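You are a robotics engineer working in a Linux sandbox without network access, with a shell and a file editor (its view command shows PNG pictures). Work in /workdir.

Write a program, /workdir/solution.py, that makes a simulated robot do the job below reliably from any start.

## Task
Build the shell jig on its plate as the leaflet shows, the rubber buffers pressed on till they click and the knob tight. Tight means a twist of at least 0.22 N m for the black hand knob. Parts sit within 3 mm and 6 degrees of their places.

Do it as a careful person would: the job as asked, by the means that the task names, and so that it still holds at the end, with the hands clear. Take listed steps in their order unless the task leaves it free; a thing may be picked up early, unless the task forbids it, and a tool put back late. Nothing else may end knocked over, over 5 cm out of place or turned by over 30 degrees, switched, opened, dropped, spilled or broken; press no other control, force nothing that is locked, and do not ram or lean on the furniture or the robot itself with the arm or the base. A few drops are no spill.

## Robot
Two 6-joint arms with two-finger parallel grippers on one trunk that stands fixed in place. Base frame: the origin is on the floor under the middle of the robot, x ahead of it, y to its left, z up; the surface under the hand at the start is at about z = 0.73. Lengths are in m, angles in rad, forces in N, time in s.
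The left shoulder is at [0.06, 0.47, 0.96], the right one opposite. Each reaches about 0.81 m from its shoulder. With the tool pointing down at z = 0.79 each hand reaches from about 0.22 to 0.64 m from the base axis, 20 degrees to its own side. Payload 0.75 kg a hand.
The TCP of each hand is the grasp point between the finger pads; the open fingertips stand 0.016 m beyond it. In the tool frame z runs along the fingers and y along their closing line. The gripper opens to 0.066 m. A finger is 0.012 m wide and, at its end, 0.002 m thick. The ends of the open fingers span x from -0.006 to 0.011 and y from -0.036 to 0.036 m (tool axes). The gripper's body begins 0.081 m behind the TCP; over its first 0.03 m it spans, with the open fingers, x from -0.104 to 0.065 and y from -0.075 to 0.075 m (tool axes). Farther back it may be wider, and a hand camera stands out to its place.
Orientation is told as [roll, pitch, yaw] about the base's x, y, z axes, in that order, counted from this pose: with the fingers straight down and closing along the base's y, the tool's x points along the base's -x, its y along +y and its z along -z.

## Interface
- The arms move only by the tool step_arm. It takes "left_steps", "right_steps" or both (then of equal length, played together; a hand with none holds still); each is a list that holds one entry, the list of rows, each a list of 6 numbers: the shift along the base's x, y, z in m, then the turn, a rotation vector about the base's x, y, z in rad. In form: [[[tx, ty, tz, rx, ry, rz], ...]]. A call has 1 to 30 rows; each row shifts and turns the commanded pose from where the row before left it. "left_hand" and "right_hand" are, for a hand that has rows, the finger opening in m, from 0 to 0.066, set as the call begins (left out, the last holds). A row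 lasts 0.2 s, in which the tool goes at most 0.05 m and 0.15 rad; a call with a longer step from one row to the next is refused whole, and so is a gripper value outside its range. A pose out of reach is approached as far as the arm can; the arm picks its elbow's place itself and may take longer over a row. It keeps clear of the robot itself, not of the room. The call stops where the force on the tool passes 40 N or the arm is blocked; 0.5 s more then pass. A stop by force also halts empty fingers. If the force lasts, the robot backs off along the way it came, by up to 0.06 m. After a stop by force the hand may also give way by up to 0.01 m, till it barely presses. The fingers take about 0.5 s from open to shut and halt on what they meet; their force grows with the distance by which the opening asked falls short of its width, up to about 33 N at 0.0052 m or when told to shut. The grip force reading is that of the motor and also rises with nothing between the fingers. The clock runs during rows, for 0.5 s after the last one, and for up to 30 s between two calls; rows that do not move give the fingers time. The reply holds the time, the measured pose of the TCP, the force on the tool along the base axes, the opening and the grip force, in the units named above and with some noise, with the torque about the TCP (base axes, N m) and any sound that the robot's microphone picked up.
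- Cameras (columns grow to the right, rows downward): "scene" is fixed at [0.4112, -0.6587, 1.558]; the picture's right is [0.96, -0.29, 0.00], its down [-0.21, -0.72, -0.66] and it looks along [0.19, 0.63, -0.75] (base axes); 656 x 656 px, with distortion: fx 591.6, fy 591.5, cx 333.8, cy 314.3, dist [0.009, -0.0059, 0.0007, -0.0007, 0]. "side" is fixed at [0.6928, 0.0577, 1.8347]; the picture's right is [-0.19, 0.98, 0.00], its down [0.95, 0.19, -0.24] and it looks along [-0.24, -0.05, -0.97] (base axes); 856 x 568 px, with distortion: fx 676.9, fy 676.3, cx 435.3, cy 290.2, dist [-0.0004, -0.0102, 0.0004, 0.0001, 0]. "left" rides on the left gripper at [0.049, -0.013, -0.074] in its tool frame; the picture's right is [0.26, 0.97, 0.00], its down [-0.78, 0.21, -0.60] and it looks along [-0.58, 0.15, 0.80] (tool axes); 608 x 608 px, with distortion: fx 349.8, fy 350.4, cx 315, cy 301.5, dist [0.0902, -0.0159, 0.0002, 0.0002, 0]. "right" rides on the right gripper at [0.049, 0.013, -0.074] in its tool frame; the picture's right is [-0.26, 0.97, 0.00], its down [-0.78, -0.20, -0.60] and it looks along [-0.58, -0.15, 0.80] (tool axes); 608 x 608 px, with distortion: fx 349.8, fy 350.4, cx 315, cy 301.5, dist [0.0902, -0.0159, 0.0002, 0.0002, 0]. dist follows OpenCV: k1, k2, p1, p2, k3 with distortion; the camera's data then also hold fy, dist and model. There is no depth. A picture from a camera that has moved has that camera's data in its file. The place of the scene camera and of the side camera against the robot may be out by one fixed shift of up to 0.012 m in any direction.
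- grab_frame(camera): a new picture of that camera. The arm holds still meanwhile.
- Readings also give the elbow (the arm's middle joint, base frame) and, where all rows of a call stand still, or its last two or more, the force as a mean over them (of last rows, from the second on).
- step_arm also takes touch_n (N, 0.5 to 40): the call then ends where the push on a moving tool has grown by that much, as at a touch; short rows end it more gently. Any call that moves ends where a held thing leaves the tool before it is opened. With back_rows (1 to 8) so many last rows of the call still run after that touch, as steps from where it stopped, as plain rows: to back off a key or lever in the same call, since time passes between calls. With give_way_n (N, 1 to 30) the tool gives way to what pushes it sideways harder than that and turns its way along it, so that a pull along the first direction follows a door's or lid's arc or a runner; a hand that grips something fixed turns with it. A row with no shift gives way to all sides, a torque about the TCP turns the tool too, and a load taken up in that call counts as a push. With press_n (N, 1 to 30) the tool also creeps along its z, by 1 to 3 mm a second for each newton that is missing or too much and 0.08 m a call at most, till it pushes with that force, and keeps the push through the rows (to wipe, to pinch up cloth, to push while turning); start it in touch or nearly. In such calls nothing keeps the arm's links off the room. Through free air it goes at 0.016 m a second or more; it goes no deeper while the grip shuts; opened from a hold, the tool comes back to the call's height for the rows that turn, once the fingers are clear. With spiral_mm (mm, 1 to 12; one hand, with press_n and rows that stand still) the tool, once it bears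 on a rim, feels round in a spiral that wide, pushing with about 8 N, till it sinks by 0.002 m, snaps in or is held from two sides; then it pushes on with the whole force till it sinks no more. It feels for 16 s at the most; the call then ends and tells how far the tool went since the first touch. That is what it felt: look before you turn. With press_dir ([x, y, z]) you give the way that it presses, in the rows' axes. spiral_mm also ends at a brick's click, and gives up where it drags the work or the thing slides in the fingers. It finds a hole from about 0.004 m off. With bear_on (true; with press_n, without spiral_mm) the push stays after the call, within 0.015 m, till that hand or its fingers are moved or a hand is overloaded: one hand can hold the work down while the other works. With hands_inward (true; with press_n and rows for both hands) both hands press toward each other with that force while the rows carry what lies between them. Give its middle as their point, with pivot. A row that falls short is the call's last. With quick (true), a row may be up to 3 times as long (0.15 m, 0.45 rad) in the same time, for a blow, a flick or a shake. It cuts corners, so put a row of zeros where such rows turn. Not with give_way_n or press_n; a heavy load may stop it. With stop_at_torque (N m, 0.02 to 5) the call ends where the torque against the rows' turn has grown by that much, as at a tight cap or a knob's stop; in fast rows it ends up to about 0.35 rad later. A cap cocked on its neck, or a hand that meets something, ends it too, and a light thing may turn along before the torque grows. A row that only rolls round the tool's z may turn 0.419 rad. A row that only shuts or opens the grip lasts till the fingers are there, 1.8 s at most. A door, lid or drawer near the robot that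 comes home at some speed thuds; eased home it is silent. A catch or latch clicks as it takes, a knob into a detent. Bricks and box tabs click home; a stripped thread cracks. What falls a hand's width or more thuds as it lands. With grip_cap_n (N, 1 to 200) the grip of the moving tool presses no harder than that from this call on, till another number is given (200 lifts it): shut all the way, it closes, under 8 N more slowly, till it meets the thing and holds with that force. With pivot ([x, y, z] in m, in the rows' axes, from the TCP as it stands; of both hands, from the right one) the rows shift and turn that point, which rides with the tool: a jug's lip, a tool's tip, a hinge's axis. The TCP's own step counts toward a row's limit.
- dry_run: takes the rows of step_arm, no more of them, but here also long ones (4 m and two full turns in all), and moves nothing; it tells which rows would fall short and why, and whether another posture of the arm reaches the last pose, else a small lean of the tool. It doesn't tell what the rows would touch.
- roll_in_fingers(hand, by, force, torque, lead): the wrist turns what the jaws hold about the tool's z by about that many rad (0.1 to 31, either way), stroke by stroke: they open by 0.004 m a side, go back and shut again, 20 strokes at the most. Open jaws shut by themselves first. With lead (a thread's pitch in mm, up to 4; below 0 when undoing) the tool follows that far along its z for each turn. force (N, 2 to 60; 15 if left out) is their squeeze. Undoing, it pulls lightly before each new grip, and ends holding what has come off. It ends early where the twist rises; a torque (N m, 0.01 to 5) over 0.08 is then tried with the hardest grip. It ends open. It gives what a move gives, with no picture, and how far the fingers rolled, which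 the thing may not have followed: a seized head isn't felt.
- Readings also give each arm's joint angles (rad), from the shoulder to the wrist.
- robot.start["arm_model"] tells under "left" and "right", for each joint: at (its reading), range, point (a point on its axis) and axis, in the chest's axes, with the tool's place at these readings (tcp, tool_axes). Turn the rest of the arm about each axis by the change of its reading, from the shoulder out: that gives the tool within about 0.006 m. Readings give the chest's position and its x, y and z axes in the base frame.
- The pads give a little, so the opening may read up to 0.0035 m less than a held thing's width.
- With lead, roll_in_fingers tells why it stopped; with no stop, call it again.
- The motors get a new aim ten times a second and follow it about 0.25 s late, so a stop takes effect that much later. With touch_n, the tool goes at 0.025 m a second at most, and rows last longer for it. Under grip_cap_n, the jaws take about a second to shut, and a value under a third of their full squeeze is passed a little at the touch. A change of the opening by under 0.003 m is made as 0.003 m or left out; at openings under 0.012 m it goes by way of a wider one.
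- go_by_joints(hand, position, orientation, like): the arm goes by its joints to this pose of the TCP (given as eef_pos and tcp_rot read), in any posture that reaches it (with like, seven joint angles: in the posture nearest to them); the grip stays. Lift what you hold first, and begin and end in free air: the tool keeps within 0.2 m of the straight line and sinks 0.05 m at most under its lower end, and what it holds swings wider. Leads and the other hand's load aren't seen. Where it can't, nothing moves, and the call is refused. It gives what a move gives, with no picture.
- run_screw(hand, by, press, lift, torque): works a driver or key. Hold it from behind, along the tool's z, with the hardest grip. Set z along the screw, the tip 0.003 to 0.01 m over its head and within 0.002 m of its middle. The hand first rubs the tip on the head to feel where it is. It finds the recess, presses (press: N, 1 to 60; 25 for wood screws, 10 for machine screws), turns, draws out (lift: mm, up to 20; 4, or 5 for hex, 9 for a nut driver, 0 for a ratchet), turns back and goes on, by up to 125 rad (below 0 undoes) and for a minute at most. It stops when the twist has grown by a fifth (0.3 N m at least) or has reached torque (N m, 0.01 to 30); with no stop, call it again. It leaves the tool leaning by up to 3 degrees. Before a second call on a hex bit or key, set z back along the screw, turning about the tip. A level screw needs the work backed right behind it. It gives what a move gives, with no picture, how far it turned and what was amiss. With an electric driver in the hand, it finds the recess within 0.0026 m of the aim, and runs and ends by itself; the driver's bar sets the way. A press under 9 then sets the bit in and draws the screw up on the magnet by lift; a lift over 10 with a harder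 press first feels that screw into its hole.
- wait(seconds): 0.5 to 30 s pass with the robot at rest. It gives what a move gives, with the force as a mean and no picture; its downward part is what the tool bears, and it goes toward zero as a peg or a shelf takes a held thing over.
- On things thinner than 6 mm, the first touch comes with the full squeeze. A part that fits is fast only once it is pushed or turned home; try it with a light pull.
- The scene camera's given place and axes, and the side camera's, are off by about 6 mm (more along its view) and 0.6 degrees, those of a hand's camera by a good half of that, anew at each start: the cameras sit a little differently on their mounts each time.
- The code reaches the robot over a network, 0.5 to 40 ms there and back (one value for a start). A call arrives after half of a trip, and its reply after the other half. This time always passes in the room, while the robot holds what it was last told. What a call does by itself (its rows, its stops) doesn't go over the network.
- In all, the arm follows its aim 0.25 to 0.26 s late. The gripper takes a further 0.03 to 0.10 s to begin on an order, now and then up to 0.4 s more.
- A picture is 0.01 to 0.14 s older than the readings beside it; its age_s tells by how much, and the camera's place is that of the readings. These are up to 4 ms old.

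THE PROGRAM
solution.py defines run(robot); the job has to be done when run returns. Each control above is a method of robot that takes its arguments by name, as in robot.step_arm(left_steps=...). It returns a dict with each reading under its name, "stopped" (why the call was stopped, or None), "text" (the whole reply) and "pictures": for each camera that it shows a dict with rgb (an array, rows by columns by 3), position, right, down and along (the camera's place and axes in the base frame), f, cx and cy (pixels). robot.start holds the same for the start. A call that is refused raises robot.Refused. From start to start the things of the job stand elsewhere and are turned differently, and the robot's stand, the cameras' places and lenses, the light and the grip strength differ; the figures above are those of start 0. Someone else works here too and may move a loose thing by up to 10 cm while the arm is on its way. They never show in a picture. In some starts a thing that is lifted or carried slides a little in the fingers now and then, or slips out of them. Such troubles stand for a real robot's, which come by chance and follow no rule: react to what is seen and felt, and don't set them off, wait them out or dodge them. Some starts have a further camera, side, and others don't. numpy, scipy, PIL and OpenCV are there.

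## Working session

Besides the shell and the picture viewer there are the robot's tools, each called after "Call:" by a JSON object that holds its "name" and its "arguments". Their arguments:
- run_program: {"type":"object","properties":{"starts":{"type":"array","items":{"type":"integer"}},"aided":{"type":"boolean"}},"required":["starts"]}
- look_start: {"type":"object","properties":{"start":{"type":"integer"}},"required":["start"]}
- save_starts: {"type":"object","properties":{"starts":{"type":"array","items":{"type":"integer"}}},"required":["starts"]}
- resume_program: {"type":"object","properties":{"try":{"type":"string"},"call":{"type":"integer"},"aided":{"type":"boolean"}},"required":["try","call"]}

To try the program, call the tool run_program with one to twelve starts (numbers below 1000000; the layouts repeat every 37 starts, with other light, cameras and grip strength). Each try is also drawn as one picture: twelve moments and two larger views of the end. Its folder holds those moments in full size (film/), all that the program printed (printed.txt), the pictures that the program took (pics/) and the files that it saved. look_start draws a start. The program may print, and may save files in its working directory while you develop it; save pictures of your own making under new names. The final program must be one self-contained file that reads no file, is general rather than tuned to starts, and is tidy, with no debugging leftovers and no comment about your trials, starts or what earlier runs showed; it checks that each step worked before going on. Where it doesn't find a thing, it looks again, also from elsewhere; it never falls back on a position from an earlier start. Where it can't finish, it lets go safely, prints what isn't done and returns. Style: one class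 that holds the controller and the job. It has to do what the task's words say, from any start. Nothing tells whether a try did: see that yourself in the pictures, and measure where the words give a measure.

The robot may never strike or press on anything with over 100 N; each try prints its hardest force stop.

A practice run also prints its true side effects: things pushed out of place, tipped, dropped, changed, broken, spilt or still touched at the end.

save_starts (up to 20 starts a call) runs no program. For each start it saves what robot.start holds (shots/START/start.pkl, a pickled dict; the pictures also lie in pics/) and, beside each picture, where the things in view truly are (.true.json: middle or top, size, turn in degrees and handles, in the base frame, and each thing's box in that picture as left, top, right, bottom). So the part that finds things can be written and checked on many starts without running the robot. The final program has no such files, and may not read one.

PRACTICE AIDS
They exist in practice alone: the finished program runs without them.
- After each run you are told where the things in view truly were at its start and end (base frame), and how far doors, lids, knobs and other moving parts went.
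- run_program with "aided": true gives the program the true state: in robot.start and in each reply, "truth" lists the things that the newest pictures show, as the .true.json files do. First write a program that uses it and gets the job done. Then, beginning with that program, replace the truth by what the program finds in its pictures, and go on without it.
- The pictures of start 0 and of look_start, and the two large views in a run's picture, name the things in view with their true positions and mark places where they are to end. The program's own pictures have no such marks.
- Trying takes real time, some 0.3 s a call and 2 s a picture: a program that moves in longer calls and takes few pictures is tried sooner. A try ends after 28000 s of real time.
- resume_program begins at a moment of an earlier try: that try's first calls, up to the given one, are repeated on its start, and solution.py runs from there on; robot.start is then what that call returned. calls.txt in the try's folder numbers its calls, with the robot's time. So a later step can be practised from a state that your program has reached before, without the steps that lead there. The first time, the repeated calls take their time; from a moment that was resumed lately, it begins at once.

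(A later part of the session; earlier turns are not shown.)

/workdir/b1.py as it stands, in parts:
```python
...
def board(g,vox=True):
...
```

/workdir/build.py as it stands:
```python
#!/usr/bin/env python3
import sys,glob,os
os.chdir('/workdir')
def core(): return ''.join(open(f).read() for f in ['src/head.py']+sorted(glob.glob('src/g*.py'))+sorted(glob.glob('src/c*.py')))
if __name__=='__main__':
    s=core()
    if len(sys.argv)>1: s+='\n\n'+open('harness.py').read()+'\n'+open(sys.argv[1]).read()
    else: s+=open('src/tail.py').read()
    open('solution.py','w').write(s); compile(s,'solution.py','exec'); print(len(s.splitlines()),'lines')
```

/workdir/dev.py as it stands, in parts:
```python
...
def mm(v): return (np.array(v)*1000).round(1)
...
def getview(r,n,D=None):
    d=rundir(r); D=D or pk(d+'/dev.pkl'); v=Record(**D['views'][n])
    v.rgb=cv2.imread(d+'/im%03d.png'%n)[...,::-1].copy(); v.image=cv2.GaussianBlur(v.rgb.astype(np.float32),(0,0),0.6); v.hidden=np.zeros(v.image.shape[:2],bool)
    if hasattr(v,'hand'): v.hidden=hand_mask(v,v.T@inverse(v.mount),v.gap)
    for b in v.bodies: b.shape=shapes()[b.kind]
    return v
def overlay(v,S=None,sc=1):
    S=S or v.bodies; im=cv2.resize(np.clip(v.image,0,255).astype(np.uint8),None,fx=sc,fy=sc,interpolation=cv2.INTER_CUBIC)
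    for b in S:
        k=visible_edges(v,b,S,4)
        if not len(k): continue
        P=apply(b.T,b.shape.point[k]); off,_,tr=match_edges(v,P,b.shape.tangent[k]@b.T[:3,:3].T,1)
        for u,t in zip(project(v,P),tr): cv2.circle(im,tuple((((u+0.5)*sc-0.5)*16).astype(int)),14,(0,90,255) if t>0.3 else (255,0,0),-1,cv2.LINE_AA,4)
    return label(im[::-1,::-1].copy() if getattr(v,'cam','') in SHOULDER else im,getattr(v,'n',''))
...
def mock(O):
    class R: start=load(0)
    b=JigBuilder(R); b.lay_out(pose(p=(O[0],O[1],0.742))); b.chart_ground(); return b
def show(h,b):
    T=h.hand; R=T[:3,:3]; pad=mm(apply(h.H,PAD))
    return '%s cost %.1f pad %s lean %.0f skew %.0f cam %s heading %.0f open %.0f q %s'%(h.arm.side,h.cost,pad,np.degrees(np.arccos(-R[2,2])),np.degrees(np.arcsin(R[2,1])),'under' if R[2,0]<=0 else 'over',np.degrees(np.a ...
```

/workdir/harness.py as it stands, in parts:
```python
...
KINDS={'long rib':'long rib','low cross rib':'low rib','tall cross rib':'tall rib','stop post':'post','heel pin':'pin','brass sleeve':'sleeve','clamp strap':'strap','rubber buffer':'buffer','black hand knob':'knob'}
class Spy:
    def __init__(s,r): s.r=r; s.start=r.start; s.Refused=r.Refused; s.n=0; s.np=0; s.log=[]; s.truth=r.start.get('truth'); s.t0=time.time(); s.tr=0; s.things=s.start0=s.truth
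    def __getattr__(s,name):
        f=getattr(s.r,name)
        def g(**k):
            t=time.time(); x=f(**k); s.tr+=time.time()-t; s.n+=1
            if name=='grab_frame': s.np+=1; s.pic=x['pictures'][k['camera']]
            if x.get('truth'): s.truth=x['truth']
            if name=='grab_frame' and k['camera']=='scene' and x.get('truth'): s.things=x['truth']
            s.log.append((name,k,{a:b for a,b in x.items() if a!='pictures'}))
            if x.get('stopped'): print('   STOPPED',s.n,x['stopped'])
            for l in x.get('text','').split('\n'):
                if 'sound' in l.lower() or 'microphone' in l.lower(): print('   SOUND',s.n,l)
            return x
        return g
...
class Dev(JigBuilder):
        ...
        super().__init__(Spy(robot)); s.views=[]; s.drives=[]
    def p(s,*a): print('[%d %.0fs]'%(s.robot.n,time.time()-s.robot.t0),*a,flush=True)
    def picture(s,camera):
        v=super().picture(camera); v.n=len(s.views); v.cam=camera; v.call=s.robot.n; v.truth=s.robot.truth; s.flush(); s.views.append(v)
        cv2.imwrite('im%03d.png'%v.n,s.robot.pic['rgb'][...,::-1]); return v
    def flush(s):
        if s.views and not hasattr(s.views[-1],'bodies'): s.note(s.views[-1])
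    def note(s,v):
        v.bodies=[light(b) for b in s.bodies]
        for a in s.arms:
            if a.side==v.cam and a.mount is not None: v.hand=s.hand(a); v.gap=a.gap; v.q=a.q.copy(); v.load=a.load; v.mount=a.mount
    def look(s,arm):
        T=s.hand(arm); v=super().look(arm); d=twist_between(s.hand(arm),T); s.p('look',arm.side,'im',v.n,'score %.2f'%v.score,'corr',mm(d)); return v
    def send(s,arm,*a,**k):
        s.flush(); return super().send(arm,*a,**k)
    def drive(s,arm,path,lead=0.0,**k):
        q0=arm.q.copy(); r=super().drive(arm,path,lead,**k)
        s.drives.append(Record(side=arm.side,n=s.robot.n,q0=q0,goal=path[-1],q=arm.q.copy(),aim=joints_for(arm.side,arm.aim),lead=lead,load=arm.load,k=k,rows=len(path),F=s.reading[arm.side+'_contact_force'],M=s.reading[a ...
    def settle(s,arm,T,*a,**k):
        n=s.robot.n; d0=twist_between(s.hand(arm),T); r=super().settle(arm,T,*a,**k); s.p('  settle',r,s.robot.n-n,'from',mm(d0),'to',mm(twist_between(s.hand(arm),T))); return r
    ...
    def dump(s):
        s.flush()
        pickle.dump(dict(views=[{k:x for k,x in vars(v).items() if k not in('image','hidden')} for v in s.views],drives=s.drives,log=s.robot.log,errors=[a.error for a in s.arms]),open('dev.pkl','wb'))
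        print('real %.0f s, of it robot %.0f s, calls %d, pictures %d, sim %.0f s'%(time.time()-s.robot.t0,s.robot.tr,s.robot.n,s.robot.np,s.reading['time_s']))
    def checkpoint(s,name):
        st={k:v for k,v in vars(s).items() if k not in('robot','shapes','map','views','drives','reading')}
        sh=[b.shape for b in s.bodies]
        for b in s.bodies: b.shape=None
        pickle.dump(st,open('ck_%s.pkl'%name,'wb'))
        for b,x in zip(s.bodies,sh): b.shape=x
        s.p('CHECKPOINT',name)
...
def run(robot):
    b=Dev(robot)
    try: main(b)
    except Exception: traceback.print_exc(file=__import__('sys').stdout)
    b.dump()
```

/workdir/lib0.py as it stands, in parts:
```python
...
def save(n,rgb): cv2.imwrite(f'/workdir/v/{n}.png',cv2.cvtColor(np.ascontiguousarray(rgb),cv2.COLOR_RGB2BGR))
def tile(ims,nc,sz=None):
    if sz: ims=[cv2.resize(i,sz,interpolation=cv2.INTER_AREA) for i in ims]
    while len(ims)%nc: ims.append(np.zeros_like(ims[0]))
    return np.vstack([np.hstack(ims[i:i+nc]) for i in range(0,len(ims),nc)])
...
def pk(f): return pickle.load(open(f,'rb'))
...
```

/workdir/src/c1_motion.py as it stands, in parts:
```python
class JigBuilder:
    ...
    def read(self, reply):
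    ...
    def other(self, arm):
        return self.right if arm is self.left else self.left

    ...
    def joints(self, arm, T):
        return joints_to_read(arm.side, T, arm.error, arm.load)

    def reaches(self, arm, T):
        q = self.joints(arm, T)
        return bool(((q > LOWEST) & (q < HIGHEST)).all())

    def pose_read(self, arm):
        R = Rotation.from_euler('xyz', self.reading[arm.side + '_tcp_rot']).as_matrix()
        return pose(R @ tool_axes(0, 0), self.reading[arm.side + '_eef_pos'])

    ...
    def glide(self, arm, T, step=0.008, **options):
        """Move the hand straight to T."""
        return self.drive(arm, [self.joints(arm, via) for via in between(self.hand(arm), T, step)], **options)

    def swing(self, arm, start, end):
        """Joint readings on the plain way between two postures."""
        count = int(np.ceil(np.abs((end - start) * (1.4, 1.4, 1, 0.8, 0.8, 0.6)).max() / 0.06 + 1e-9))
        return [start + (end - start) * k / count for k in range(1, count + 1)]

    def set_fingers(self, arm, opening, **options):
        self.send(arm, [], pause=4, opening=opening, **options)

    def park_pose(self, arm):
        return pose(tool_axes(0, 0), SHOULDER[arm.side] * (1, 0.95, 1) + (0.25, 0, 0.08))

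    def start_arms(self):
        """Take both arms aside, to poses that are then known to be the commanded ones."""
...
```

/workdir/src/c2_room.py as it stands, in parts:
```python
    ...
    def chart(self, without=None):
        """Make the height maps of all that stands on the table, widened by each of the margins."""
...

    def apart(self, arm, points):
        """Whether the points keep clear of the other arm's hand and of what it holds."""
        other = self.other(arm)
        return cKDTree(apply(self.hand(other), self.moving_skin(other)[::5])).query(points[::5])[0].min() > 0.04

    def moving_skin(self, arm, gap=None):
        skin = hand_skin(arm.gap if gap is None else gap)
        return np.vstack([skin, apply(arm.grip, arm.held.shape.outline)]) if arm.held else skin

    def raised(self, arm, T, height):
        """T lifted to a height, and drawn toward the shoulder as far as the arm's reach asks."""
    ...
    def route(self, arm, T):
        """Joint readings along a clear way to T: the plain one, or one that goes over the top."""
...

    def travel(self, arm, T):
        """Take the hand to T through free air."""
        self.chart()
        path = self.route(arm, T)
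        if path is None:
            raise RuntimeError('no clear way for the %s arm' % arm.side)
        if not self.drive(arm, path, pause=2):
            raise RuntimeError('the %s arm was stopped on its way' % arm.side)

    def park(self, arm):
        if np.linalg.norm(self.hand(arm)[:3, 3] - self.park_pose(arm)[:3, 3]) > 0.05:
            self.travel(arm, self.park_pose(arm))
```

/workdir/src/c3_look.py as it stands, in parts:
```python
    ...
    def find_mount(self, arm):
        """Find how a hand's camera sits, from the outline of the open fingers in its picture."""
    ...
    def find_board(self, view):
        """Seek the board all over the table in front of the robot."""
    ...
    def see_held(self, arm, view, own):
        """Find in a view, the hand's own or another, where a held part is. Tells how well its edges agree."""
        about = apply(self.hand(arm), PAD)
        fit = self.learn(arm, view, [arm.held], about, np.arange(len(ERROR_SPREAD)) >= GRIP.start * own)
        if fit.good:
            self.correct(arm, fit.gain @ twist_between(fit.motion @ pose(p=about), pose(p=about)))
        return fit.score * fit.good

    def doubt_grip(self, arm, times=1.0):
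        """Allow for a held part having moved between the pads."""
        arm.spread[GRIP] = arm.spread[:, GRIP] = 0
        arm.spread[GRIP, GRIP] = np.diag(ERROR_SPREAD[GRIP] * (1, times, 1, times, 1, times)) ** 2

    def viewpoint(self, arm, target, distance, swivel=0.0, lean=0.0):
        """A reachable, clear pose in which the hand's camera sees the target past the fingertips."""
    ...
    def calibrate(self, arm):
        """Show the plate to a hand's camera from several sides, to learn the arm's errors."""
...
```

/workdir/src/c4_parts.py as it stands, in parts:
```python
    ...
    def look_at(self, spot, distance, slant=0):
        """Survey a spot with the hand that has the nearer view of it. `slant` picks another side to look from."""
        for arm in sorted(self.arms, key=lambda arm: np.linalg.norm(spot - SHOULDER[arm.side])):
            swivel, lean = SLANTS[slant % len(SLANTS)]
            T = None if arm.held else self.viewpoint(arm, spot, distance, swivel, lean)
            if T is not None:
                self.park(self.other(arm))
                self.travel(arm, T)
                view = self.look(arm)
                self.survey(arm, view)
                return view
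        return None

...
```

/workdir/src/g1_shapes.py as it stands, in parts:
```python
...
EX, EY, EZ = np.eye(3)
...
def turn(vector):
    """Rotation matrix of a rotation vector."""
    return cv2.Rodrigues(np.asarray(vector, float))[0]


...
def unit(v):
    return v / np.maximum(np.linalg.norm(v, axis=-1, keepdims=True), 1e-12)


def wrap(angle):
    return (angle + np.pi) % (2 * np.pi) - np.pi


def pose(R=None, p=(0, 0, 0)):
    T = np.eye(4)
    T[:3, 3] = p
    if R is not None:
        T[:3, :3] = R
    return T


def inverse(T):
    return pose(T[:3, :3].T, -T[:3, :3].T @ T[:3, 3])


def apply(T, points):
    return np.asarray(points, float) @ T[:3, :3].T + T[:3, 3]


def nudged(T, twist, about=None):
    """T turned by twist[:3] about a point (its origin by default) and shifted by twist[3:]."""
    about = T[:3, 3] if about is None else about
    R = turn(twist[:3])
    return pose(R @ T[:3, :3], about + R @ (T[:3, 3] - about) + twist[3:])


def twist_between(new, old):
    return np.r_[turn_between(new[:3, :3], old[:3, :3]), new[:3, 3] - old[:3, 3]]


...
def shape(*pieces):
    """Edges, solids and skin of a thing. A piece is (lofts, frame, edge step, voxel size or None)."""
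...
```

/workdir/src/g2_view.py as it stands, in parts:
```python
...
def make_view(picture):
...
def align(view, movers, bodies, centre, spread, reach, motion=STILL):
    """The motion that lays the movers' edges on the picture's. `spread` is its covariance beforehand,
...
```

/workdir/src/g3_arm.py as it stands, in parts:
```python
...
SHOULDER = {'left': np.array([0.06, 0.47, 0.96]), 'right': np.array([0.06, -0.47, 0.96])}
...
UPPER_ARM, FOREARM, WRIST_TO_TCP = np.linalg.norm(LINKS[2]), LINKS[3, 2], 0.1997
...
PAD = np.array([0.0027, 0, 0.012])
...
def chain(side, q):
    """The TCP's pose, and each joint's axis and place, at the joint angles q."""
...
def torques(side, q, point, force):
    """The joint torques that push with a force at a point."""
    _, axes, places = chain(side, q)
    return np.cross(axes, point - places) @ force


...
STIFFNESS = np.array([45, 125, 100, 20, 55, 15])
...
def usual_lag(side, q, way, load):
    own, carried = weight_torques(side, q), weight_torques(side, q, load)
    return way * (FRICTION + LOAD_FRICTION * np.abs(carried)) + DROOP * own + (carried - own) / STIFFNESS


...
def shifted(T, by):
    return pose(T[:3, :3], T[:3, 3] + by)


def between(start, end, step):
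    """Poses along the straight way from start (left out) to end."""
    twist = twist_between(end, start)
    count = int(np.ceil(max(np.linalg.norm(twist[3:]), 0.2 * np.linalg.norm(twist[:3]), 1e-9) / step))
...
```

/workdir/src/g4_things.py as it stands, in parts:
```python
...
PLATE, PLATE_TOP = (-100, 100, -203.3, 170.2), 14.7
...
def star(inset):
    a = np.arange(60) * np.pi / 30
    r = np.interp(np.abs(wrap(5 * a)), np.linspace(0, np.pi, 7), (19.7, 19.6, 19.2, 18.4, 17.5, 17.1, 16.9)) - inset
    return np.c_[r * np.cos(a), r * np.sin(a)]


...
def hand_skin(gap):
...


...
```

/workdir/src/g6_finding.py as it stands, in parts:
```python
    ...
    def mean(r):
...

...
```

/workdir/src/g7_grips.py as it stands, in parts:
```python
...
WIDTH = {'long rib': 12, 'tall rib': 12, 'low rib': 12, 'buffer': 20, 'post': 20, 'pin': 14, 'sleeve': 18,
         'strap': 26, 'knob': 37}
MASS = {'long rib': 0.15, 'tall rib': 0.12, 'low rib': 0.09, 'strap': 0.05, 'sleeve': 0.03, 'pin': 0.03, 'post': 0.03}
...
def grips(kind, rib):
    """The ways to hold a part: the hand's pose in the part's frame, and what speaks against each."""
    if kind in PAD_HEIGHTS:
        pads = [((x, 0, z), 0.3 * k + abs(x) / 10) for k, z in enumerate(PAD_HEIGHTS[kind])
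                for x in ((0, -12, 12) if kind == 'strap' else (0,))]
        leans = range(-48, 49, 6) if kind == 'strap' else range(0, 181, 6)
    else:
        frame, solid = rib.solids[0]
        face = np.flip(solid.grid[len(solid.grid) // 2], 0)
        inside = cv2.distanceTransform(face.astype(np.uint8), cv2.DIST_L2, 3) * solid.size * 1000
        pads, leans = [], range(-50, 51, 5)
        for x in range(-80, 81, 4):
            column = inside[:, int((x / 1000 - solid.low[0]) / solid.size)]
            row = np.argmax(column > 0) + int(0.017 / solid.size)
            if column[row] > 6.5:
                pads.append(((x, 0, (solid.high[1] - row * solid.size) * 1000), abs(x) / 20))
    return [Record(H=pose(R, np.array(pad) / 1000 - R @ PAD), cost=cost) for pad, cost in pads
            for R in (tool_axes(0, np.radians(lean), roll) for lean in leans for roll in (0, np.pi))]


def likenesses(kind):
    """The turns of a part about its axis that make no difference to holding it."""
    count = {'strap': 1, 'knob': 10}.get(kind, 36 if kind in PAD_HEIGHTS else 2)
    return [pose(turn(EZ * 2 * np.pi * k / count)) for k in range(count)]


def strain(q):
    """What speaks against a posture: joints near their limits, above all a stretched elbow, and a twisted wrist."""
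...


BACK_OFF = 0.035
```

```bash
cd /workdir && python3 - <<'E'
s=open('src/g4_things.py').read()
s=s.replace("np.abs(wrap(5 * a))","np.abs(wrap(5 * a - np.pi / 2))")
open('src/g4_things.py','w').write(s)
s=open('src/g7_grips.py').read()
s=s.replace("pads = [((x, 0, z), 0.3","pads = [((x, 1.1 * (kind == 'knob'), z), 0.3").replace("'knob': 10}","'knob': 5}")
s=s.replace("leans = range(-48, 49, 6) if kind == 'strap' else range(0, 181, 6)","leans = {'strap': range(-48, 49, 6), 'knob': range(-174, 181, 6)}.get(kind, range(0, 181, 6))")
open('src/g7_grips.py','w').write(s)
s=open('src/c2_room.py').read()
s=s.replace('''    def park(self, arm):''','''    def make_way(self, arm, T):
        """Park the other arm if it is near the pose T of this one."""
        if np.linalg.norm(self.hand(self.other(arm))[:3, 3] - T[:3, 3]) < 0.4:
            self.park(self.other(arm))

    def park(self, arm):''')
open('src/c2_room.py','w').write(s)
s=open('src/c4_parts.py').read()
s=s.replace("                self.park(self.other(arm))\n","                self.make_way(arm, T)\n")
open('src/c4_parts.py','w').write(s)
E
cat > src/c5_plan.py <<'E'
    # ------------------------------------------------------------ choosing grips
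    def holds(self, part, T, rise, arms, only=None, skews=(0,), pivot=(0, 0, 0)):
        """For each arm and grip, the easiest way to hold a part that stands at T, and `rise` above that.
        The hand may be tipped sideways by one of the skews about a point of the part."""
        kind, found = part.kind, {}
        self.chart(without=part)
        skins = {spare: hand_skin((WIDTH[kind] + spare) / 1000) for spare in (12, 7)}
        upright = [T @ like for like in likenesses(kind)]
        ways = np.array([nudged(way, np.r_[unit(np.cross(way[:3, 1], EZ)) * skew, 0, 0, 0], apply(T, pivot))
                         for way in upright for skew in skews])
        skewed = np.tile(np.abs(skews), len(upright))
        for arm, (k, grip) in product(arms, enumerate(self.grips[kind])):
            if only is not None and (arm.side, k) not in only:
                continue
            hands = ways @ grip.H
            wrists = hands[:, :3, 3] - WRIST_TO_TCP * hands[:, :3, 2] - SHOULDER[arm.side]
            far = np.maximum(np.linalg.norm(wrists, axis=1), np.linalg.norm(wrists + rise * EZ, axis=1))
            usable = (hands[:, 2, 2] < -0.55) & (np.abs(hands[:, 2, 1]) < 0.45) & (far < 0.63)
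            plain = grip.cost + 2 * (1 + hands[:, 2, 2]) + 4 * np.abs(hands[:, 2, 1]) + 10 * skewed
            rough = plain + 20 * np.maximum(far - 0.58, 0) + 0.4 * (unit(wrists[:, :2]) * hands[:, :2, 0]).sum(1)
            best = Record(cost=np.inf)
            for n in sorted(np.nonzero(usable)[0], key=lambda n: rough[n]):
                if plain[n] + 1 > best.cost:
                    continue
                hand, spare, room = hands[n], 12, self.room(apply(hands[n], skins[12]))
                if room < 3 and self.room(apply(hand, skins[7])) > room + 1:
                    spare, room = 7, self.room(apply(hand, skins[7]))
                cost = plain[n] + (spare < 12) + {-1: np.inf, 0: np.inf, 1: 4, 2: 1.8, 3: 0.7}.get(room, 0)
                if cost < best.cost:
                    cost += max(strain(self.joints(arm, shifted(hand, up * EZ))) for up in (0, rise))
                if cost < best.cost and self.room(apply(hand, skins[spare] - BACK_OFF * EZ)) > 0:
                    best = Record(cost=cost, arm=arm, H=grip.H, T=ways[n], upright=upright[n // len(skews)],
                                  opening=(WIDTH[kind] + spare) / 1000)
            if best.cost < np.inf:
                found[arm.side, k] = best
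        return found

E
cat > src/c6_handle.py <<'E'
    # ------------------------------------------------------------ taking and setting
    def follow(self, arm, part):
        """Look at a part that the hand is about to take."""
        view = self.look(arm)
        fit = align(view, [part], self.bodies, apply(part.T, part.shape.outline.mean(0)),
                    FOLLOWING_SPREAD[part.rests], 6)
        if fit.score < 0.38:
            raise RuntimeError('the %s is no longer where it was' % part.kind)
        part.T = fit.motion @ part.T

    def pick(self, part, hold):
        arm = hold.arm
        part.T = hold.upright
        ahead = inverse(part.T) @ hold.T @ hold.H
        self.make_way(arm, part.T)
        self.set_fingers(arm, hold.opening)
        self.travel(arm, part.T @ ahead @ pose(p=-BACK_OFF * EZ))
        self.follow(arm, part)
        self.settle(arm, part.T @ ahead @ pose(p=-0.7 * BACK_OFF * EZ), within=0.0012, height_within=0.003, tries=3)
        self.glide(arm, part.T @ ahead, step=0.005)
        self.settle(arm, part.T @ ahead, within=0.0008, height_within=0.0008, tries=5)
        self.set_fingers(arm, 0)
        if not -0.0045 < arm.gap - WIDTH[part.kind] / 1000 < 0.002:
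            raise RuntimeError('the fingers did not close on the %s' % part.kind)
        pad = pose(p=apply(hold.H, PAD))
        off = twist_between(inverse(self.hand(arm)) @ part.T @ pad, inverse(hold.H) @ pad)
        arm.held, arm.grip = part, nudged(inverse(hold.H), off * (0, 1, 0, 1, 0, 1), PAD)
        arm.load, part.fixed = MASS.get(part.kind, 0.01), False
        self.doubt_grip(arm)
        self.glide(arm, shifted(self.hand(arm), 0.03 * EZ), step=0.005)

    def observe(self, arm, watcher=None):
        """Find where a held part truly is, with the hand's own camera and perhaps with the other's."""
        scores = [self.see_held(arm, self.look(eye), eye is arm) for eye in (arm, watcher) if eye]
        return max(scores)

    def line_up(self, arm, target, points, watcher=None, within=0.0006):
        """Bring the mating points of a held part to where they are at pose `target`."""
        for attempt in range(3):
            self.observe(arm, watcher)
            off = apply(target, points) - apply(arm.held.T, points)
            if np.linalg.norm(off * (1, 1, 0.4), axis=1).max() < within * (1 + 0.3 * attempt):
                return
            self.settle(arm, target @ inverse(arm.grip), apply(arm.grip, points), within * 0.8, tries=6)

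    def push(self, arm, T, point, force, steps=4):
        """Aim at the hand pose T and bear down at a point with a force beyond that, little by little."""
        goal = self.joints(arm, T)
        lead = torques(arm.side, arm.q, point, -force * EZ) / STIFFNESS
        way = np.sign(lead) * (np.abs(lead) > 0.002)
        slack = usual_lag(arm.side, goal, way, arm.load)
        return self.send(arm, [chain(arm.side, goal + slack + lead * k / steps)[0] for k in range(1, steps + 1)], pause=2)

    def lower(self, arm, target, force):
        """Let a held part down to the pose `target`, pushing up to a force. Tells how far above it stays."""
        T = target @ inverse(arm.grip)
        self.glide(arm, T, step=0.004)
        for share in (0.4, 1):
            if share == 1 and arm.held.T[2, 3] - target[2, 3] < 0.0008:
                break
            self.push(arm, T, arm.held.T[:3, 3], share * force)
        return arm.held.T[2, 3] - target[2, 3]

    def release(self, arm, opening):
        """Take the push off, open the fingers and draw them back."""
        self.drive(arm, [arm.q])
        self.set_fingers(arm, opening)
        arm.held, arm.load = None, 0.0
        self.glide(arm, self.hand(arm) @ pose(p=-BACK_OFF * EZ), step=0.007)

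E
cat > e4.py <<'E'
def setup(b):
    for a in b.arms: b.find_mount(a)
    b.start_arms()
    b.p('board',b.find_board(b.picture('scene')),b.board.T[:3,3])
    for a in b.arms: b.calibrate(a)
    b.checkpoint('cal')
def main(b):
    setup(b)
    ribs=b.bodies[1:6]; Z=turn(EZ*np.pi/2); t=PLATE_TOP/1000; L,R=b.arms
    lp=np.array([(-0.06,0,-0.01),(0.06,0,-0.01)]); cp=np.array([(-0.024,0,0),(0.024,0,0),(0,0,0.056)])
    for part,G,entries,pts in ((ribs[3],pose(Z,(0.024,0,t)),(0.01,),lp),(ribs[4],pose(Z,(-0.024,0,t)),(0.01,),lp),(ribs[1],pose(p=(0,0,t)),(0.131,0.0546),cp),(ribs[2],pose(p=(0,0.062,t)),(0.113,0.0546),cp),(ribs[0],pose(p=(0,-0.062,t)),(0.113,0.0546),cp)):
        G=b.board.T@G; part.rests=True
        B=b.holds(part,G,entries[0]+0.01,[L]); A=b.holds(part,part.T,0.04,[L],B)
        k=min(A,key=lambda k:A[k].cost+B[k].cost); b.p(part.kind,'pad',mm(apply(A[k].H,PAD)),'lean',np.degrees(np.arccos(-A[k].H[2,2])).round())
        b.pick(part,A[k]); b.p('gap',L.gap,b.reading['left_gripper_force'])
        b.travel(R,b.viewpoint(R,apply(G,(0,0,0.03 if len(entries)==1 else 0.09)),0.25,0,0.45))
        target=B[k].T
        b.travel(L,shifted(target,EZ*(entries[0]+0.01))@inverse(L.grip)); b.doubt_grip(L)
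        b.observe(L,R)
        for e in entries:
            up=shifted(target,EZ*(e+0.003)); b.glide(L,up@inverse(L.grip),step=0.005)
            b.line_up(L,up,pts,R)
        b.p('left',mm(b.lower(L,target,6)))
        b.observe(L,R); b.p('off',mm(twist_between(part.T,target)))
        b.release(L,B[k].opening); part.T=target; part.fixed=part.placed=True
        b.checkpoint('rib%d'%sum(r.placed for r in ribs))
E
python3 - <<'E'
s=open('/workdir/harness.py').read()
s=s.replace("    def send(s,arm","""    def see_held(s,arm,view,own):
        g=arm.grip.copy(); T=arm.held.T.copy(); r=super().see_held(arm,view,own); s.p('  held',own,'%.2f'%r,'part',mm(twist_between(arm.held.T,T)),'grip',mm(twist_between(arm.grip@pose(p=apply(inverse(g),PAD)),g@pose(p=apply(inverse(g),PAD))))); return r
    def follow(s,arm,part):
        T=part.T.copy(); r=super().follow(arm,part); s.p('  follow',mm(twist_between(part.T,T))); return r
    def send(s,arm""")
s=s.replace("    def p(s,*a): print('[%d %.0fs]'%(s.robot.n,time.time()-s.robot.t0),*a,flush=True)","    def p(s,*a): log('[%d %.0fs]'%(s.robot.n,time.time()-s.robot.t0),*a)")
s=s.replace("class Spy:","LOG=open('log.txt','w')\ndef log(*a): print(*a,file=LOG,flush=True)\nclass Spy:")
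s=s.replace("print('   STOPPED'","log('   STOPPED'").replace("print('   SOUND'","log('   SOUND'")
s=s.replace("    except Exception: traceback.print_exc(file=__import__('sys').stdout)","    except Exception as e: traceback.print_exc(file=LOG); print('EXC',repr(e))")
s=s.replace("'shapes','map',","'shapes','grips','map',").replace("not in('image','hidden')","not in('image','hidden','masks','maps')")
s=s.replace("        if s.views and not hasattr(s.views[-1],'bodies'): s.note(s.views[-1])","        if s.views and not hasattr(s.views[-1],'bodies'): s.note(s.views[-1])\n        for v in s.views[:-4]: v.image=v.masks=v.maps=None")
open('/workdir/harness.py','w').write(s)
s=open('/workdir/dev.py').read()
s=s.replace("T=h.hand;","T=h.T@h.H;")
open('/workdir/dev.py','w').write(s)
E
./build.py e4.py
```

```text
1443 lines
```

Call:
{"name": "run_program", "arguments": {"starts": [6,20]}}

```text
start 6: the program ran to its end; ended at 72 s after 27 calls; force stops 0; side effects: jig long1 is still touched; picture: runs/014_start6/film.png
truly, at the start (base frame, m): long rib middle [0.51, 0.418, 0.812], turned 0.0 degrees; long rib middle [0.51, 0.375, 0.812], turned 0.0 degrees; low cross rib middle [0.51, 0.332, 0.8], turned 0.0 degrees; tall cross rib middle [0.51, 0.289, 0.809], turned 0.0 degrees; low cross rib middle [0.51, 0.246, 0.8], turned 0.0 degrees; stop post middle [0.35, -0.166, 0.762], turned -108.0 degrees; heel pin middle [0.627, -0.369, 0.761], turned -58.0 degrees; brass sleeve middle [0.373, 0.034, 0.751], turned 18.0 degrees; clamp strap middle [0.482, -0.349, 0.748], turned -155.0 degrees; rubber buffer middle [0.362, -0.104, 0.75], turned 44.0 degrees; rubber buffer middle [0.344, -0.304, 0.75], turned -160.0 degrees; rubber buffer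 middle [0.559, -0.374, 0.75], turned -30.0 degrees; rubber buffer middle [0.386, -0.225, 0.75], turned 58.0 degrees; rubber buffer middle [0.386, -0.37, 0.75], turned 172.0 degrees; rubber buffer middle [0.441, -0.225, 0.75], turned 58.0 degrees; black hand knob middle [0.49, -0.271, 0.754], turned -91.0 degrees
truly, at the end (base frame, m): long rib middle [0.51, 0.418, 0.812], turned 0.0 degrees; long rib middle [0.513, 0.375, 0.847], turned 0.0 degrees; low cross rib middle [0.51, 0.332, 0.8], turned 0.0 degrees; tall cross rib middle [0.51, 0.289, 0.809], turned 0.0 degrees; low cross rib middle [0.51, 0.246, 0.8], turned 0.0 degrees; stop post middle [0.35, -0.166, 0.762], turned -108.0 degrees; heel pin middle [0.627, -0.369, 0.761], turned -58.0 degrees; brass sleeve middle [0.373, 0.034, 0.751], turned 19.0 degrees; clamp strap middle [0.482, -0.349, 0.748], turned -155.0 degrees; rubber buffer middle [0.362, -0.104, 0.75], turned 44.0 degrees; rubber buffer middle [0.344, -0.304, 0.75], turned -160.0 degrees; rubber buffer middle [0.559, -0.374, 0.75], turned -30.0 degrees; rubber buffer middle [0.386, -0.225, 0.75], turned 58.0 degrees; rubber buffer middle [0.386, -0.37, 0.75], turned 172.0 degrees; rubber buffer middle [0.441, -0.225, 0.75], turned 58.0 degrees; black hand knob middle [0.49, -0.271, 0.754], turned -91.0 degrees
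EXC RuntimeError('no clear way for the left arm')
real 113 s, of it robot 90 s, calls 27, pictures 8, sim 72 s

start 20: the program ran to its end; ended at 72 s after 25 calls; force stops 0; side effects: jig long1 is still touched; picture: runs/014_start20/film.png
truly, at the start (base frame, m): long rib middle [0.41, 0.418, 0.812], turned 0.0 degrees; long rib middle [0.41, 0.375, 0.812], turned 0.0 degrees; low cross rib middle [0.41, 0.332, 0.8], turned 0.0 degrees; tall cross rib middle [0.41, 0.289, 0.809], turned 0.0 degrees; low cross rib middle [0.41, 0.246, 0.8], turned 0.0 degrees; stop post middle [0.483, -0.36, 0.762], turned 102.0 degrees; heel pin middle [0.497, -0.24, 0.761], turned 116.0 degrees; brass sleeve middle [0.488, -0.276, 0.751], turned -53.0 degrees; clamp strap middle [0.28, -0.273, 0.748], turned -90.0 degrees; rubber buffer middle [0.548, 0.061, 0.75], turned 127.0 degrees; rubber buffer middle [0.427, -0.276, 0.75], turned 26.0 degrees; rubber buffer middle [0.312, -0.361, 0.75], turned 175.0 degrees; rubber buffer middle [0.494, -0.314, 0.75], turned -77.0 degrees; rubber buffer middle [0.28, -0.21, 0.75], turned 17.0 degrees; rubber buffer middle [0.36, -0.368, 0.75], turned -67.0 degrees; black hand knob middle [0.282, -0.022, 0.754], turned -62.0 degrees
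truly, at the end (base frame, m): long rib middle [0.41, 0.418, 0.812], turned 0.0 degrees; long rib middle [0.412, 0.374, 0.845], turned 0.0 degrees; low cross rib middle [0.41, 0.332, 0.8], turned 0.0 degrees; tall cross rib middle [0.41, 0.289, 0.809], turned 0.0 degrees; low cross rib middle [0.41, 0.246, 0.8], turned 0.0 degrees; stop post middle [0.483, -0.36, 0.762], turned 102.0 degrees; heel pin middle [0.497, -0.24, 0.761], turned 116.0 degrees; brass sleeve middle [0.488, -0.276, 0.751], turned -53.0 degrees; clamp strap middle [0.28, -0.274, 0.748], turned -90.0 degrees; rubber buffer middle [0.548, 0.061, 0.75], turned 127.0 degrees; rubber buffer middle [0.427, -0.276, 0.75], turned 26.0 degrees; rubber buffer middle [0.312, -0.361, 0.75], turned 175.0 degrees; rubber buffer middle [0.494, -0.314, 0.75], turned -77.0 degrees; rubber buffer middle [0.28, -0.21, 0.75], turned 17.0 degrees; rubber buffer middle [0.36, -0.368, 0.75], turned -67.0 degrees; black hand knob middle [0.282, -0.022, 0.754], turned -62.0 degrees
EXC RuntimeError('no clear way for the left arm')
real 119 s, of it robot 92 s, calls 25, pictures 8, sim 72 s
```

```bash
cd /workdir && cat runs/014_start6/log.txt | head -40; cat > sh.py <<'E'
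# sh.py rundir list-of-views [scale]
from dev import *
r=[d for d in sorted(glob.glob('runs/*')) if d.endswith(sys.argv[1])][-1] if not sys.argv[1].startswith('runs') else sys.argv[1]
D=pk(r+'/dev.pkl'); ns=eval(sys.argv[2]); ns=[n if n>=0 else len(D['views'])+n for n in ns]
ims=[overlay(getview(r,n,D)) for n in ns]; sz=int(sys.argv[3]) if len(sys.argv)>3 else 608
save('a',tile(ims,min(len(ims),1900//sz),(sz,sz)))
E
python3 sh.py 014_start6 '[-2,-1]'
```

```text
[3 17s] board 0.6305069893394496 [0.52287532 0.02335105 0.742     ]
[5 32s] look left im 1 score 0.71 corr [-26.9 -15.1  12.7   1.2 -11.1   3. ]
[7 38s] look left im 2 score 0.74 corr [-0.8 -1.7 -2.1 -2.   0.3 -1.3]
[9 44s] look left im 3 score 0.77 corr [-4.3 -1.3 -0.8 -0.1  0.6  0.2]
[13 65s] look right im 4 score 0.77 corr [-25.9   4.4  10.9   4.   -8.2   1.8]
[15 70s] look right im 5 score 0.77 corr [-0.6 -0.7  0.  -1.   0.3 -0.7]
[17 75s] look right im 6 score 0.73 corr [ 0.2 -2.2 -0.2  0.1 -0.6 -0.1]
[17 76s] CHECKPOINT cal
[17 79s] long rib pad [-16.    0.  112.5] lean 30.0
[20 94s] look left im 7 score 0.65 corr [ 5.8 -3.5  2.6 -3.  -0.7 -2.6]
[20 94s]   follow [-0.   0.1  0.   0.   0.  -0. ]
[21 96s]   settle True 1 from [ 7.8 -3.5  0.8 -8.5 -0.7  6.6] to [ 4.3 -1.4 -1.  -0.3  0.3 -0.2]
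[24 100s]   settle True 2 from [ 2.4  0.8 -1.8 -0.5 -0.5 -1.1] to [ 0.8 -1.6 -0.8 -0.3 -0.4  0.2]
[26 106s] gap 0.0115 33.0
Traceback (most recent call last):
  File "solution.py", line 1414, in run
    try: main(b)
         ~~~~^^^
  File "solution.py", line 1435, in main
    b.travel(L,shifted(target,EZ*(entries[0]+0.01))@inverse(L.grip)); b.doubt_grip(L)
    ~~~~~~~~^^^^^^^^^^^^^^^^^^^^^^^^^^^^^^^^^^^^^^^^^^^^^^^^^^^^^^^^
  File "solution.py", line 935, in travel
    raise RuntimeError('no clear way for the %s arm' % arm.side)
RuntimeError: no clear way for the left arm
```

View /workdir/v/a.png

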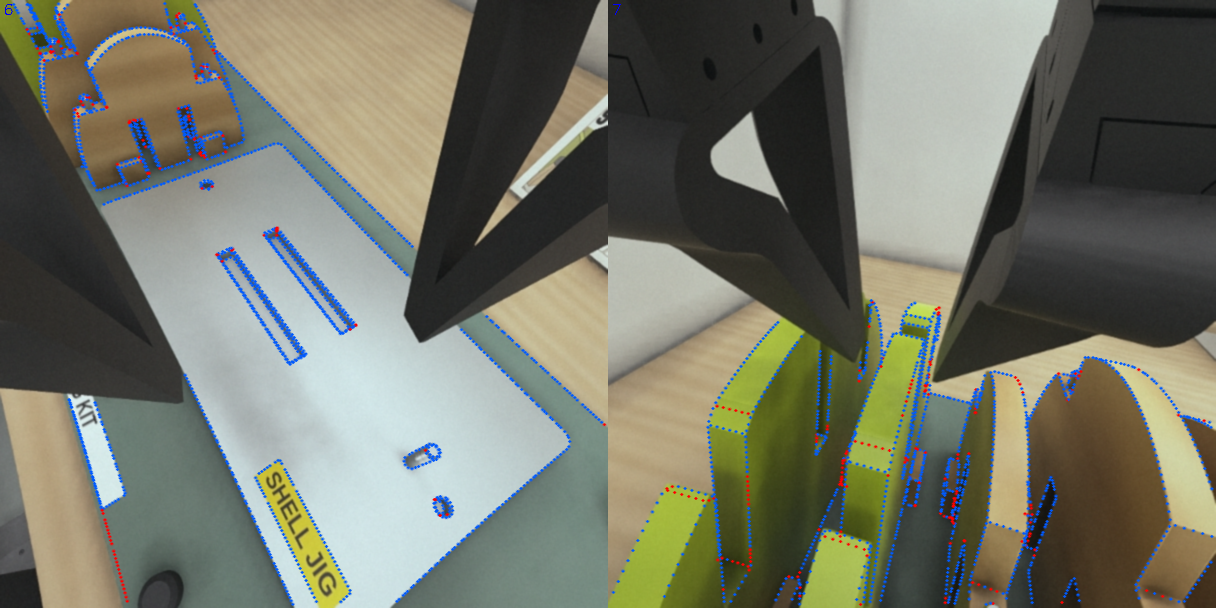

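```bash
cd /workdir && cat > t.py <<'E'
from dev import *
b=mock((0.52,0.03)); L,R=b.arms; ribs=b.bodies[1:]
for a in b.arms: a.mount=inverse(b.pose_read(a))@make_view(b.robot.start['pictures'][a.side]).T
part=ribs[3]; G=b.board.T@pose(turn(EZ*np.pi/2),(0.024,0,0.0147))
B=b.holds(part,G,0.02,[L]); A=b.holds(part,part.T,0.04,[L],B); k=min(A,key=lambda k:A[k].cost+B[k].cost)
L.held=part; L.grip=inverse(A[k].H); L.gap=0.012; L.q=b.joints(L,shifted(A[k].T@A[k].H,0.033*EZ))
R.q=b.joints(R,b.viewpoint(R,apply(G,(0,0,0.03)),0.25,0,0.45))
T=shifted(B[k].T,0.02*EZ)@B[k].H; b.chart(); skin=b.moving_skin(L)
print(b.room(apply(b.hand(L),skin)),b.room(apply(T,skin)),b.apart(L,apply(T,skin)))
other=apply(b.hand(R),b.moving_skin(R)); print(cKDTree(other).query(apply(T,skin))[0].min())
for h in (0.26,0.3,0.34):
    st=[b.raised(L,e,0.742+h) for e in (b.hand(L),T)]; print(h,[b.reaches(L,s) for s in st],[s[:3,3].round(3) for s in st])
    path=[b.joints(L,v) for v in between(b.hand(L),st[0],0.02)]; path+=b.swing(L,path[-1],b.joints(L,st[1]))+[b.joints(L,v) for v in between(st[1],T,0.02)]
    print([b.room(apply(b.hand(L,q),skin)) for q in path]); print([int(1000*cKDTree(other).query(apply(b.hand(L,q),skin))[0].min()) for q in path])
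E
python3 t.py
```

```text
16 16 True
0.026702341030732088
0.26 [True, True] [array([0.49 , 0.375, 1.002]), array([0.527, 0.061, 1.002])]
[16, 16, 16, 16, 16, 16, 16, 16, 16, 8, 5, 5, 8, 8, 12, 16, 16, 16, 16, 16, 16, 16, 16, 16, 16, 16, 16, 16, 16, 16, 16, 16, 16, 16, 16]
[283, 283, 283, 284, 286, 276, 266, 256, 246, 236, 225, 215, 205, 195, 186, 176, 167, 158, 148, 139, 130, 121, 112, 100, 85, 71, 57, 46, 29, 33, 38, 42, 38, 31, 26]
0.3 [True, True] [array([0.49 , 0.375, 1.042]), array([0.511, 0.072, 1.042])]
[16, 16, 16, 16, 16, 16, 16, 16, 16, 16, 16, 16, 16, 16, 16, 16, 16, 16, 16, 16, 16, 16, 16, 16, 16, 16, 16, 16, 16, 16, 16, 16, 16, 16, 16, 16]
[283, 283, 283, 284, 286, 289, 293, 284, 274, 263, 253, 242, 231, 221, 210, 200, 190, 179, 167, 148, 129, 109, 90, 71, 52, 34, 17, 4, 16, 22, 27, 32, 38, 38, 31, 26]
0.34 [True, True] [array([0.49 , 0.375, 1.082]), array([0.494, 0.083, 1.082])]
[16, 16, 16, 16, 16, 16, 16, 16, 16, 16, 16, 16, 16, 16, 16, 16, 16, 16, 16, 16, 16, 16, 16, 16, 16, 16, 16, 16, 16, 16, 16, 16, 16, 16, 16, 16, 16, 16]
[283, 283, 283, 284, 286, 289, 294, 299, 305, 295, 285, 274, 262, 251, 240, 229, 217, 197, 176, 154, 131, 108, 85, 62, 40, 19, 3, 1, 0, 2, 12, 18, 23, 30, 36, 39, 31, 26]
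```

```bash
cd /workdir && python3 - <<'E'
s=open('src/c2_room.py').read()
a=s.index('    def travel')
s=s[:a]+'''    def travel(self, arm, T, beside=False):
        """Take the hand to T through free air. The other arm makes way, unless this one is to work beside it."""
        if not beside and np.linalg.norm(self.hand(self.other(arm))[:3, 3] - T[:3, 3]) < 0.45:
            self.park(self.other(arm))
        self.chart()
        path = self.route(arm, T)
        if path is None:
            raise RuntimeError('no clear way for the %s arm' % arm.side)
        if not self.drive(arm, path, pause=2):
            raise RuntimeError('the %s arm was stopped on its way' % arm.side)

    def park(self, arm):
        if np.linalg.norm(self.hand(arm)[:3, 3] - self.park_pose(arm)[:3, 3]) > 0.05:
            self.travel(arm, self.park_pose(arm), beside=True)

'''
s=s.replace('''    def apart(self, arm, points):
        """Whether the points keep clear of the other arm's hand and of what it holds."""
        other = self.other(arm)
        return cKDTree(apply(self.hand(other), self.moving_skin(other)[::5])).query(points[::5])[0].min() > 0.04
''','''    def apart(self, arm, points, margin=0.02):
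        """Whether the points keep clear of the other arm's hand and of what it holds."""
        other = self.other(arm)
        tree = cKDTree(apply(self.hand(other), self.moving_skin(other)))
        return np.isinf(tree.query(points, distance_upper_bound=margin)[0]).all()
''')
open('src/c2_room.py','w').write(s)
s=open('src/c4_parts.py').read()
s=s.replace("                self.make_way(arm, T)\n","")
open('src/c4_parts.py','w').write(s)
s=open('src/c6_handle.py').read()
s=s.replace("        self.make_way(arm, part.T)\n","")
s=s.replace('''    def observe(self''','''    def watch(self, arm, spot):
        """Bring the other hand's camera to see a spot from the side. None if it finds no place for that."""
        watcher = self.other(arm)
        for distance in (0.22, 0.25, 0.28, 0.32):
            T = self.viewpoint(watcher, spot, distance, 0, 0.45)
            if T is not None and self.apart(watcher, apply(T, self.moving_skin(watcher)), 0.05):
                self.travel(watcher, T, beside=True)
                return watcher
        return None

    def observe(self''')
open('src/c6_handle.py','w').write(s)
s=open('src/c3_look.py').read()
s=s.replace("        self.park(self.other(arm))\n","")
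open('src/c3_look.py','w').write(s)
s=open('e4.py').read()
s=s.replace("        b.travel(R,b.viewpoint(R,apply(G,(0,0,0.03 if len(entries)==1 else 0.09)),0.25,0,0.45))\n","")
s=s.replace("        b.observe(L,R)\n        for e","        b.p('watch',b.watch(L,apply(G,(0,0,0.03 if len(entries)==1 else 0.1))) is not None); b.observe(L,R)\n        for e")
open('e4.py','w').write(s)
E
./build.py e4.py
```

```text
1447 lines
```

Call:
{"name": "run_program", "arguments": {"starts": [6,20]}}

```text
start 6: the program ran to its end; ended at 451 s after 336 calls; force stops 1, the hardest at 40 N; side effects: none; picture: runs/015_start6/film.png
truly, at the start (base frame, m): long rib middle [0.51, 0.418, 0.812], turned 0.0 degrees; long rib middle [0.51, 0.375, 0.812], turned 0.0 degrees; low cross rib middle [0.51, 0.332, 0.8], turned 0.0 degrees; tall cross rib middle [0.51, 0.289, 0.809], turned 0.0 degrees; low cross rib middle [0.51, 0.246, 0.8], turned 0.0 degrees; stop post middle [0.35, -0.166, 0.762], turned -108.0 degrees; heel pin middle [0.627, -0.369, 0.761], turned -58.0 degrees; brass sleeve middle [0.373, 0.034, 0.751], turned 18.0 degrees; clamp strap middle [0.482, -0.349, 0.748], turned -155.0 degrees; rubber buffer middle [0.362, -0.104, 0.75], turned 44.0 degrees; rubber buffer middle [0.344, -0.304, 0.75], turned -160.0 degrees; rubber buffer middle [0.559, -0.374, 0.75], turned -30.0 degrees; rubber buffer middle [0.386, -0.225, 0.75], turned 58.0 degrees; rubber buffer middle [0.386, -0.37, 0.75], turned 172.0 degrees; rubber buffer middle [0.441, -0.225, 0.75], turned 58.0 degrees; black hand knob middle [0.49, -0.271, 0.754], turned -91.0 degrees
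truly, at the end (base frame, m): long rib middle [0.434, 0.053, 0.797], turned -163.0 degrees; long rib middle [0.45, 0.008, 0.813], turned -159.0 degrees; low cross rib middle [0.499, 0.063, 0.861], turned -71.0 degrees; tall cross rib middle [0.424, 0.105, 0.854], turned -65.0 degrees; low cross rib middle [0.517, -0.038, 0.815], turned 15.0 degrees; stop post middle [0.35, -0.166, 0.762], turned -108.0 degrees; heel pin middle [0.627, -0.369, 0.761], turned -58.0 degrees; brass sleeve middle [0.373, 0.034, 0.751], turned 18.0 degrees; clamp strap middle [0.482, -0.35, 0.748], turned -155.0 degrees; rubber buffer middle [0.362, -0.104, 0.75], turned 44.0 degrees; rubber buffer middle [0.344, -0.304, 0.75], turned -160.0 degrees; rubber buffer middle [0.559, -0.374, 0.75], turned -30.0 degrees; rubber buffer middle [0.386, -0.225, 0.75], turned 58.0 degrees; rubber buffer middle [0.386, -0.37, 0.75], turned 172.0 degrees; rubber buffer middle [0.441, -0.225, 0.75], turned 58.0 degrees; black hand knob middle [0.49, -0.271, 0.754], turned -91.0 degrees
real 924 s, of it robot 864 s, calls 336, pictures 80, sim 451 s

start 20: the program ran to its end; ended at 269 s after 165 calls; force stops 0; side effects: none; picture: runs/015_start20/film.png
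truly, at the start (base frame, m): long rib middle [0.41, 0.418, 0.812], turned 0.0 degrees; long rib middle [0.41, 0.375, 0.812], turned 0.0 degrees; low cross rib middle [0.41, 0.332, 0.8], turned 0.0 degrees; tall cross rib middle [0.41, 0.289, 0.809], turned 0.0 degrees; low cross rib middle [0.41, 0.246, 0.8], turned 0.0 degrees; stop post middle [0.483, -0.36, 0.762], turned 102.0 degrees; heel pin middle [0.497, -0.24, 0.761], turned 116.0 degrees; brass sleeve middle [0.488, -0.276, 0.751], turned -53.0 degrees; clamp strap middle [0.28, -0.273, 0.748], turned -90.0 degrees; rubber buffer middle [0.548, 0.061, 0.75], turned 127.0 degrees; rubber buffer middle [0.427, -0.276, 0.75], turned 26.0 degrees; rubber buffer middle [0.312, -0.361, 0.75], turned 175.0 degrees; rubber buffer middle [0.494, -0.314, 0.75], turned -77.0 degrees; rubber buffer middle [0.28, -0.21, 0.75], turned 17.0 degrees; rubber buffer middle [0.36, -0.368, 0.75], turned -67.0 degrees; black hand knob middle [0.282, -0.022, 0.754], turned -62.0 degrees
truly, at the end (base frame, m): long rib middle [0.396, 0.03, 0.817], turned -90.0 degrees; long rib middle [0.444, 0.03, 0.817], turned -90.0 degrees; low cross rib middle [0.429, 0.151, 0.811], turned -8.0 degrees; tall cross rib middle [0.421, 0.029, 0.824], turned 0.0 degrees; low cross rib middle [0.41, 0.246, 0.8], turned 0.0 degrees; stop post middle [0.483, -0.36, 0.762], turned 102.0 degrees; heel pin middle [0.497, -0.24, 0.761], turned 116.0 degrees; brass sleeve middle [0.488, -0.276, 0.751], turned -53.0 degrees; clamp strap middle [0.28, -0.274, 0.748], turned -90.0 degrees; rubber buffer middle [0.548, 0.061, 0.75], turned 127.0 degrees; rubber buffer middle [0.427, -0.276, 0.75], turned 26.0 degrees; rubber buffer middle [0.312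, -0.361, 0.75], turned 175.0 degrees; rubber buffer middle [0.494, -0.314, 0.75], turned -77.0 degrees; rubber buffer middle [0.28, -0.21, 0.75], turned 17.0 degrees; rubber buffer middle [0.36, -0.368, 0.75], turned -67.0 degrees; black hand knob middle [0.282, -0.022, 0.754], turned -62.0 degrees
EXC RuntimeError('the left arm was stopped on its way')
real 469 s, of it robot 413 s, calls 165, pictures 45, sim 269 s
```

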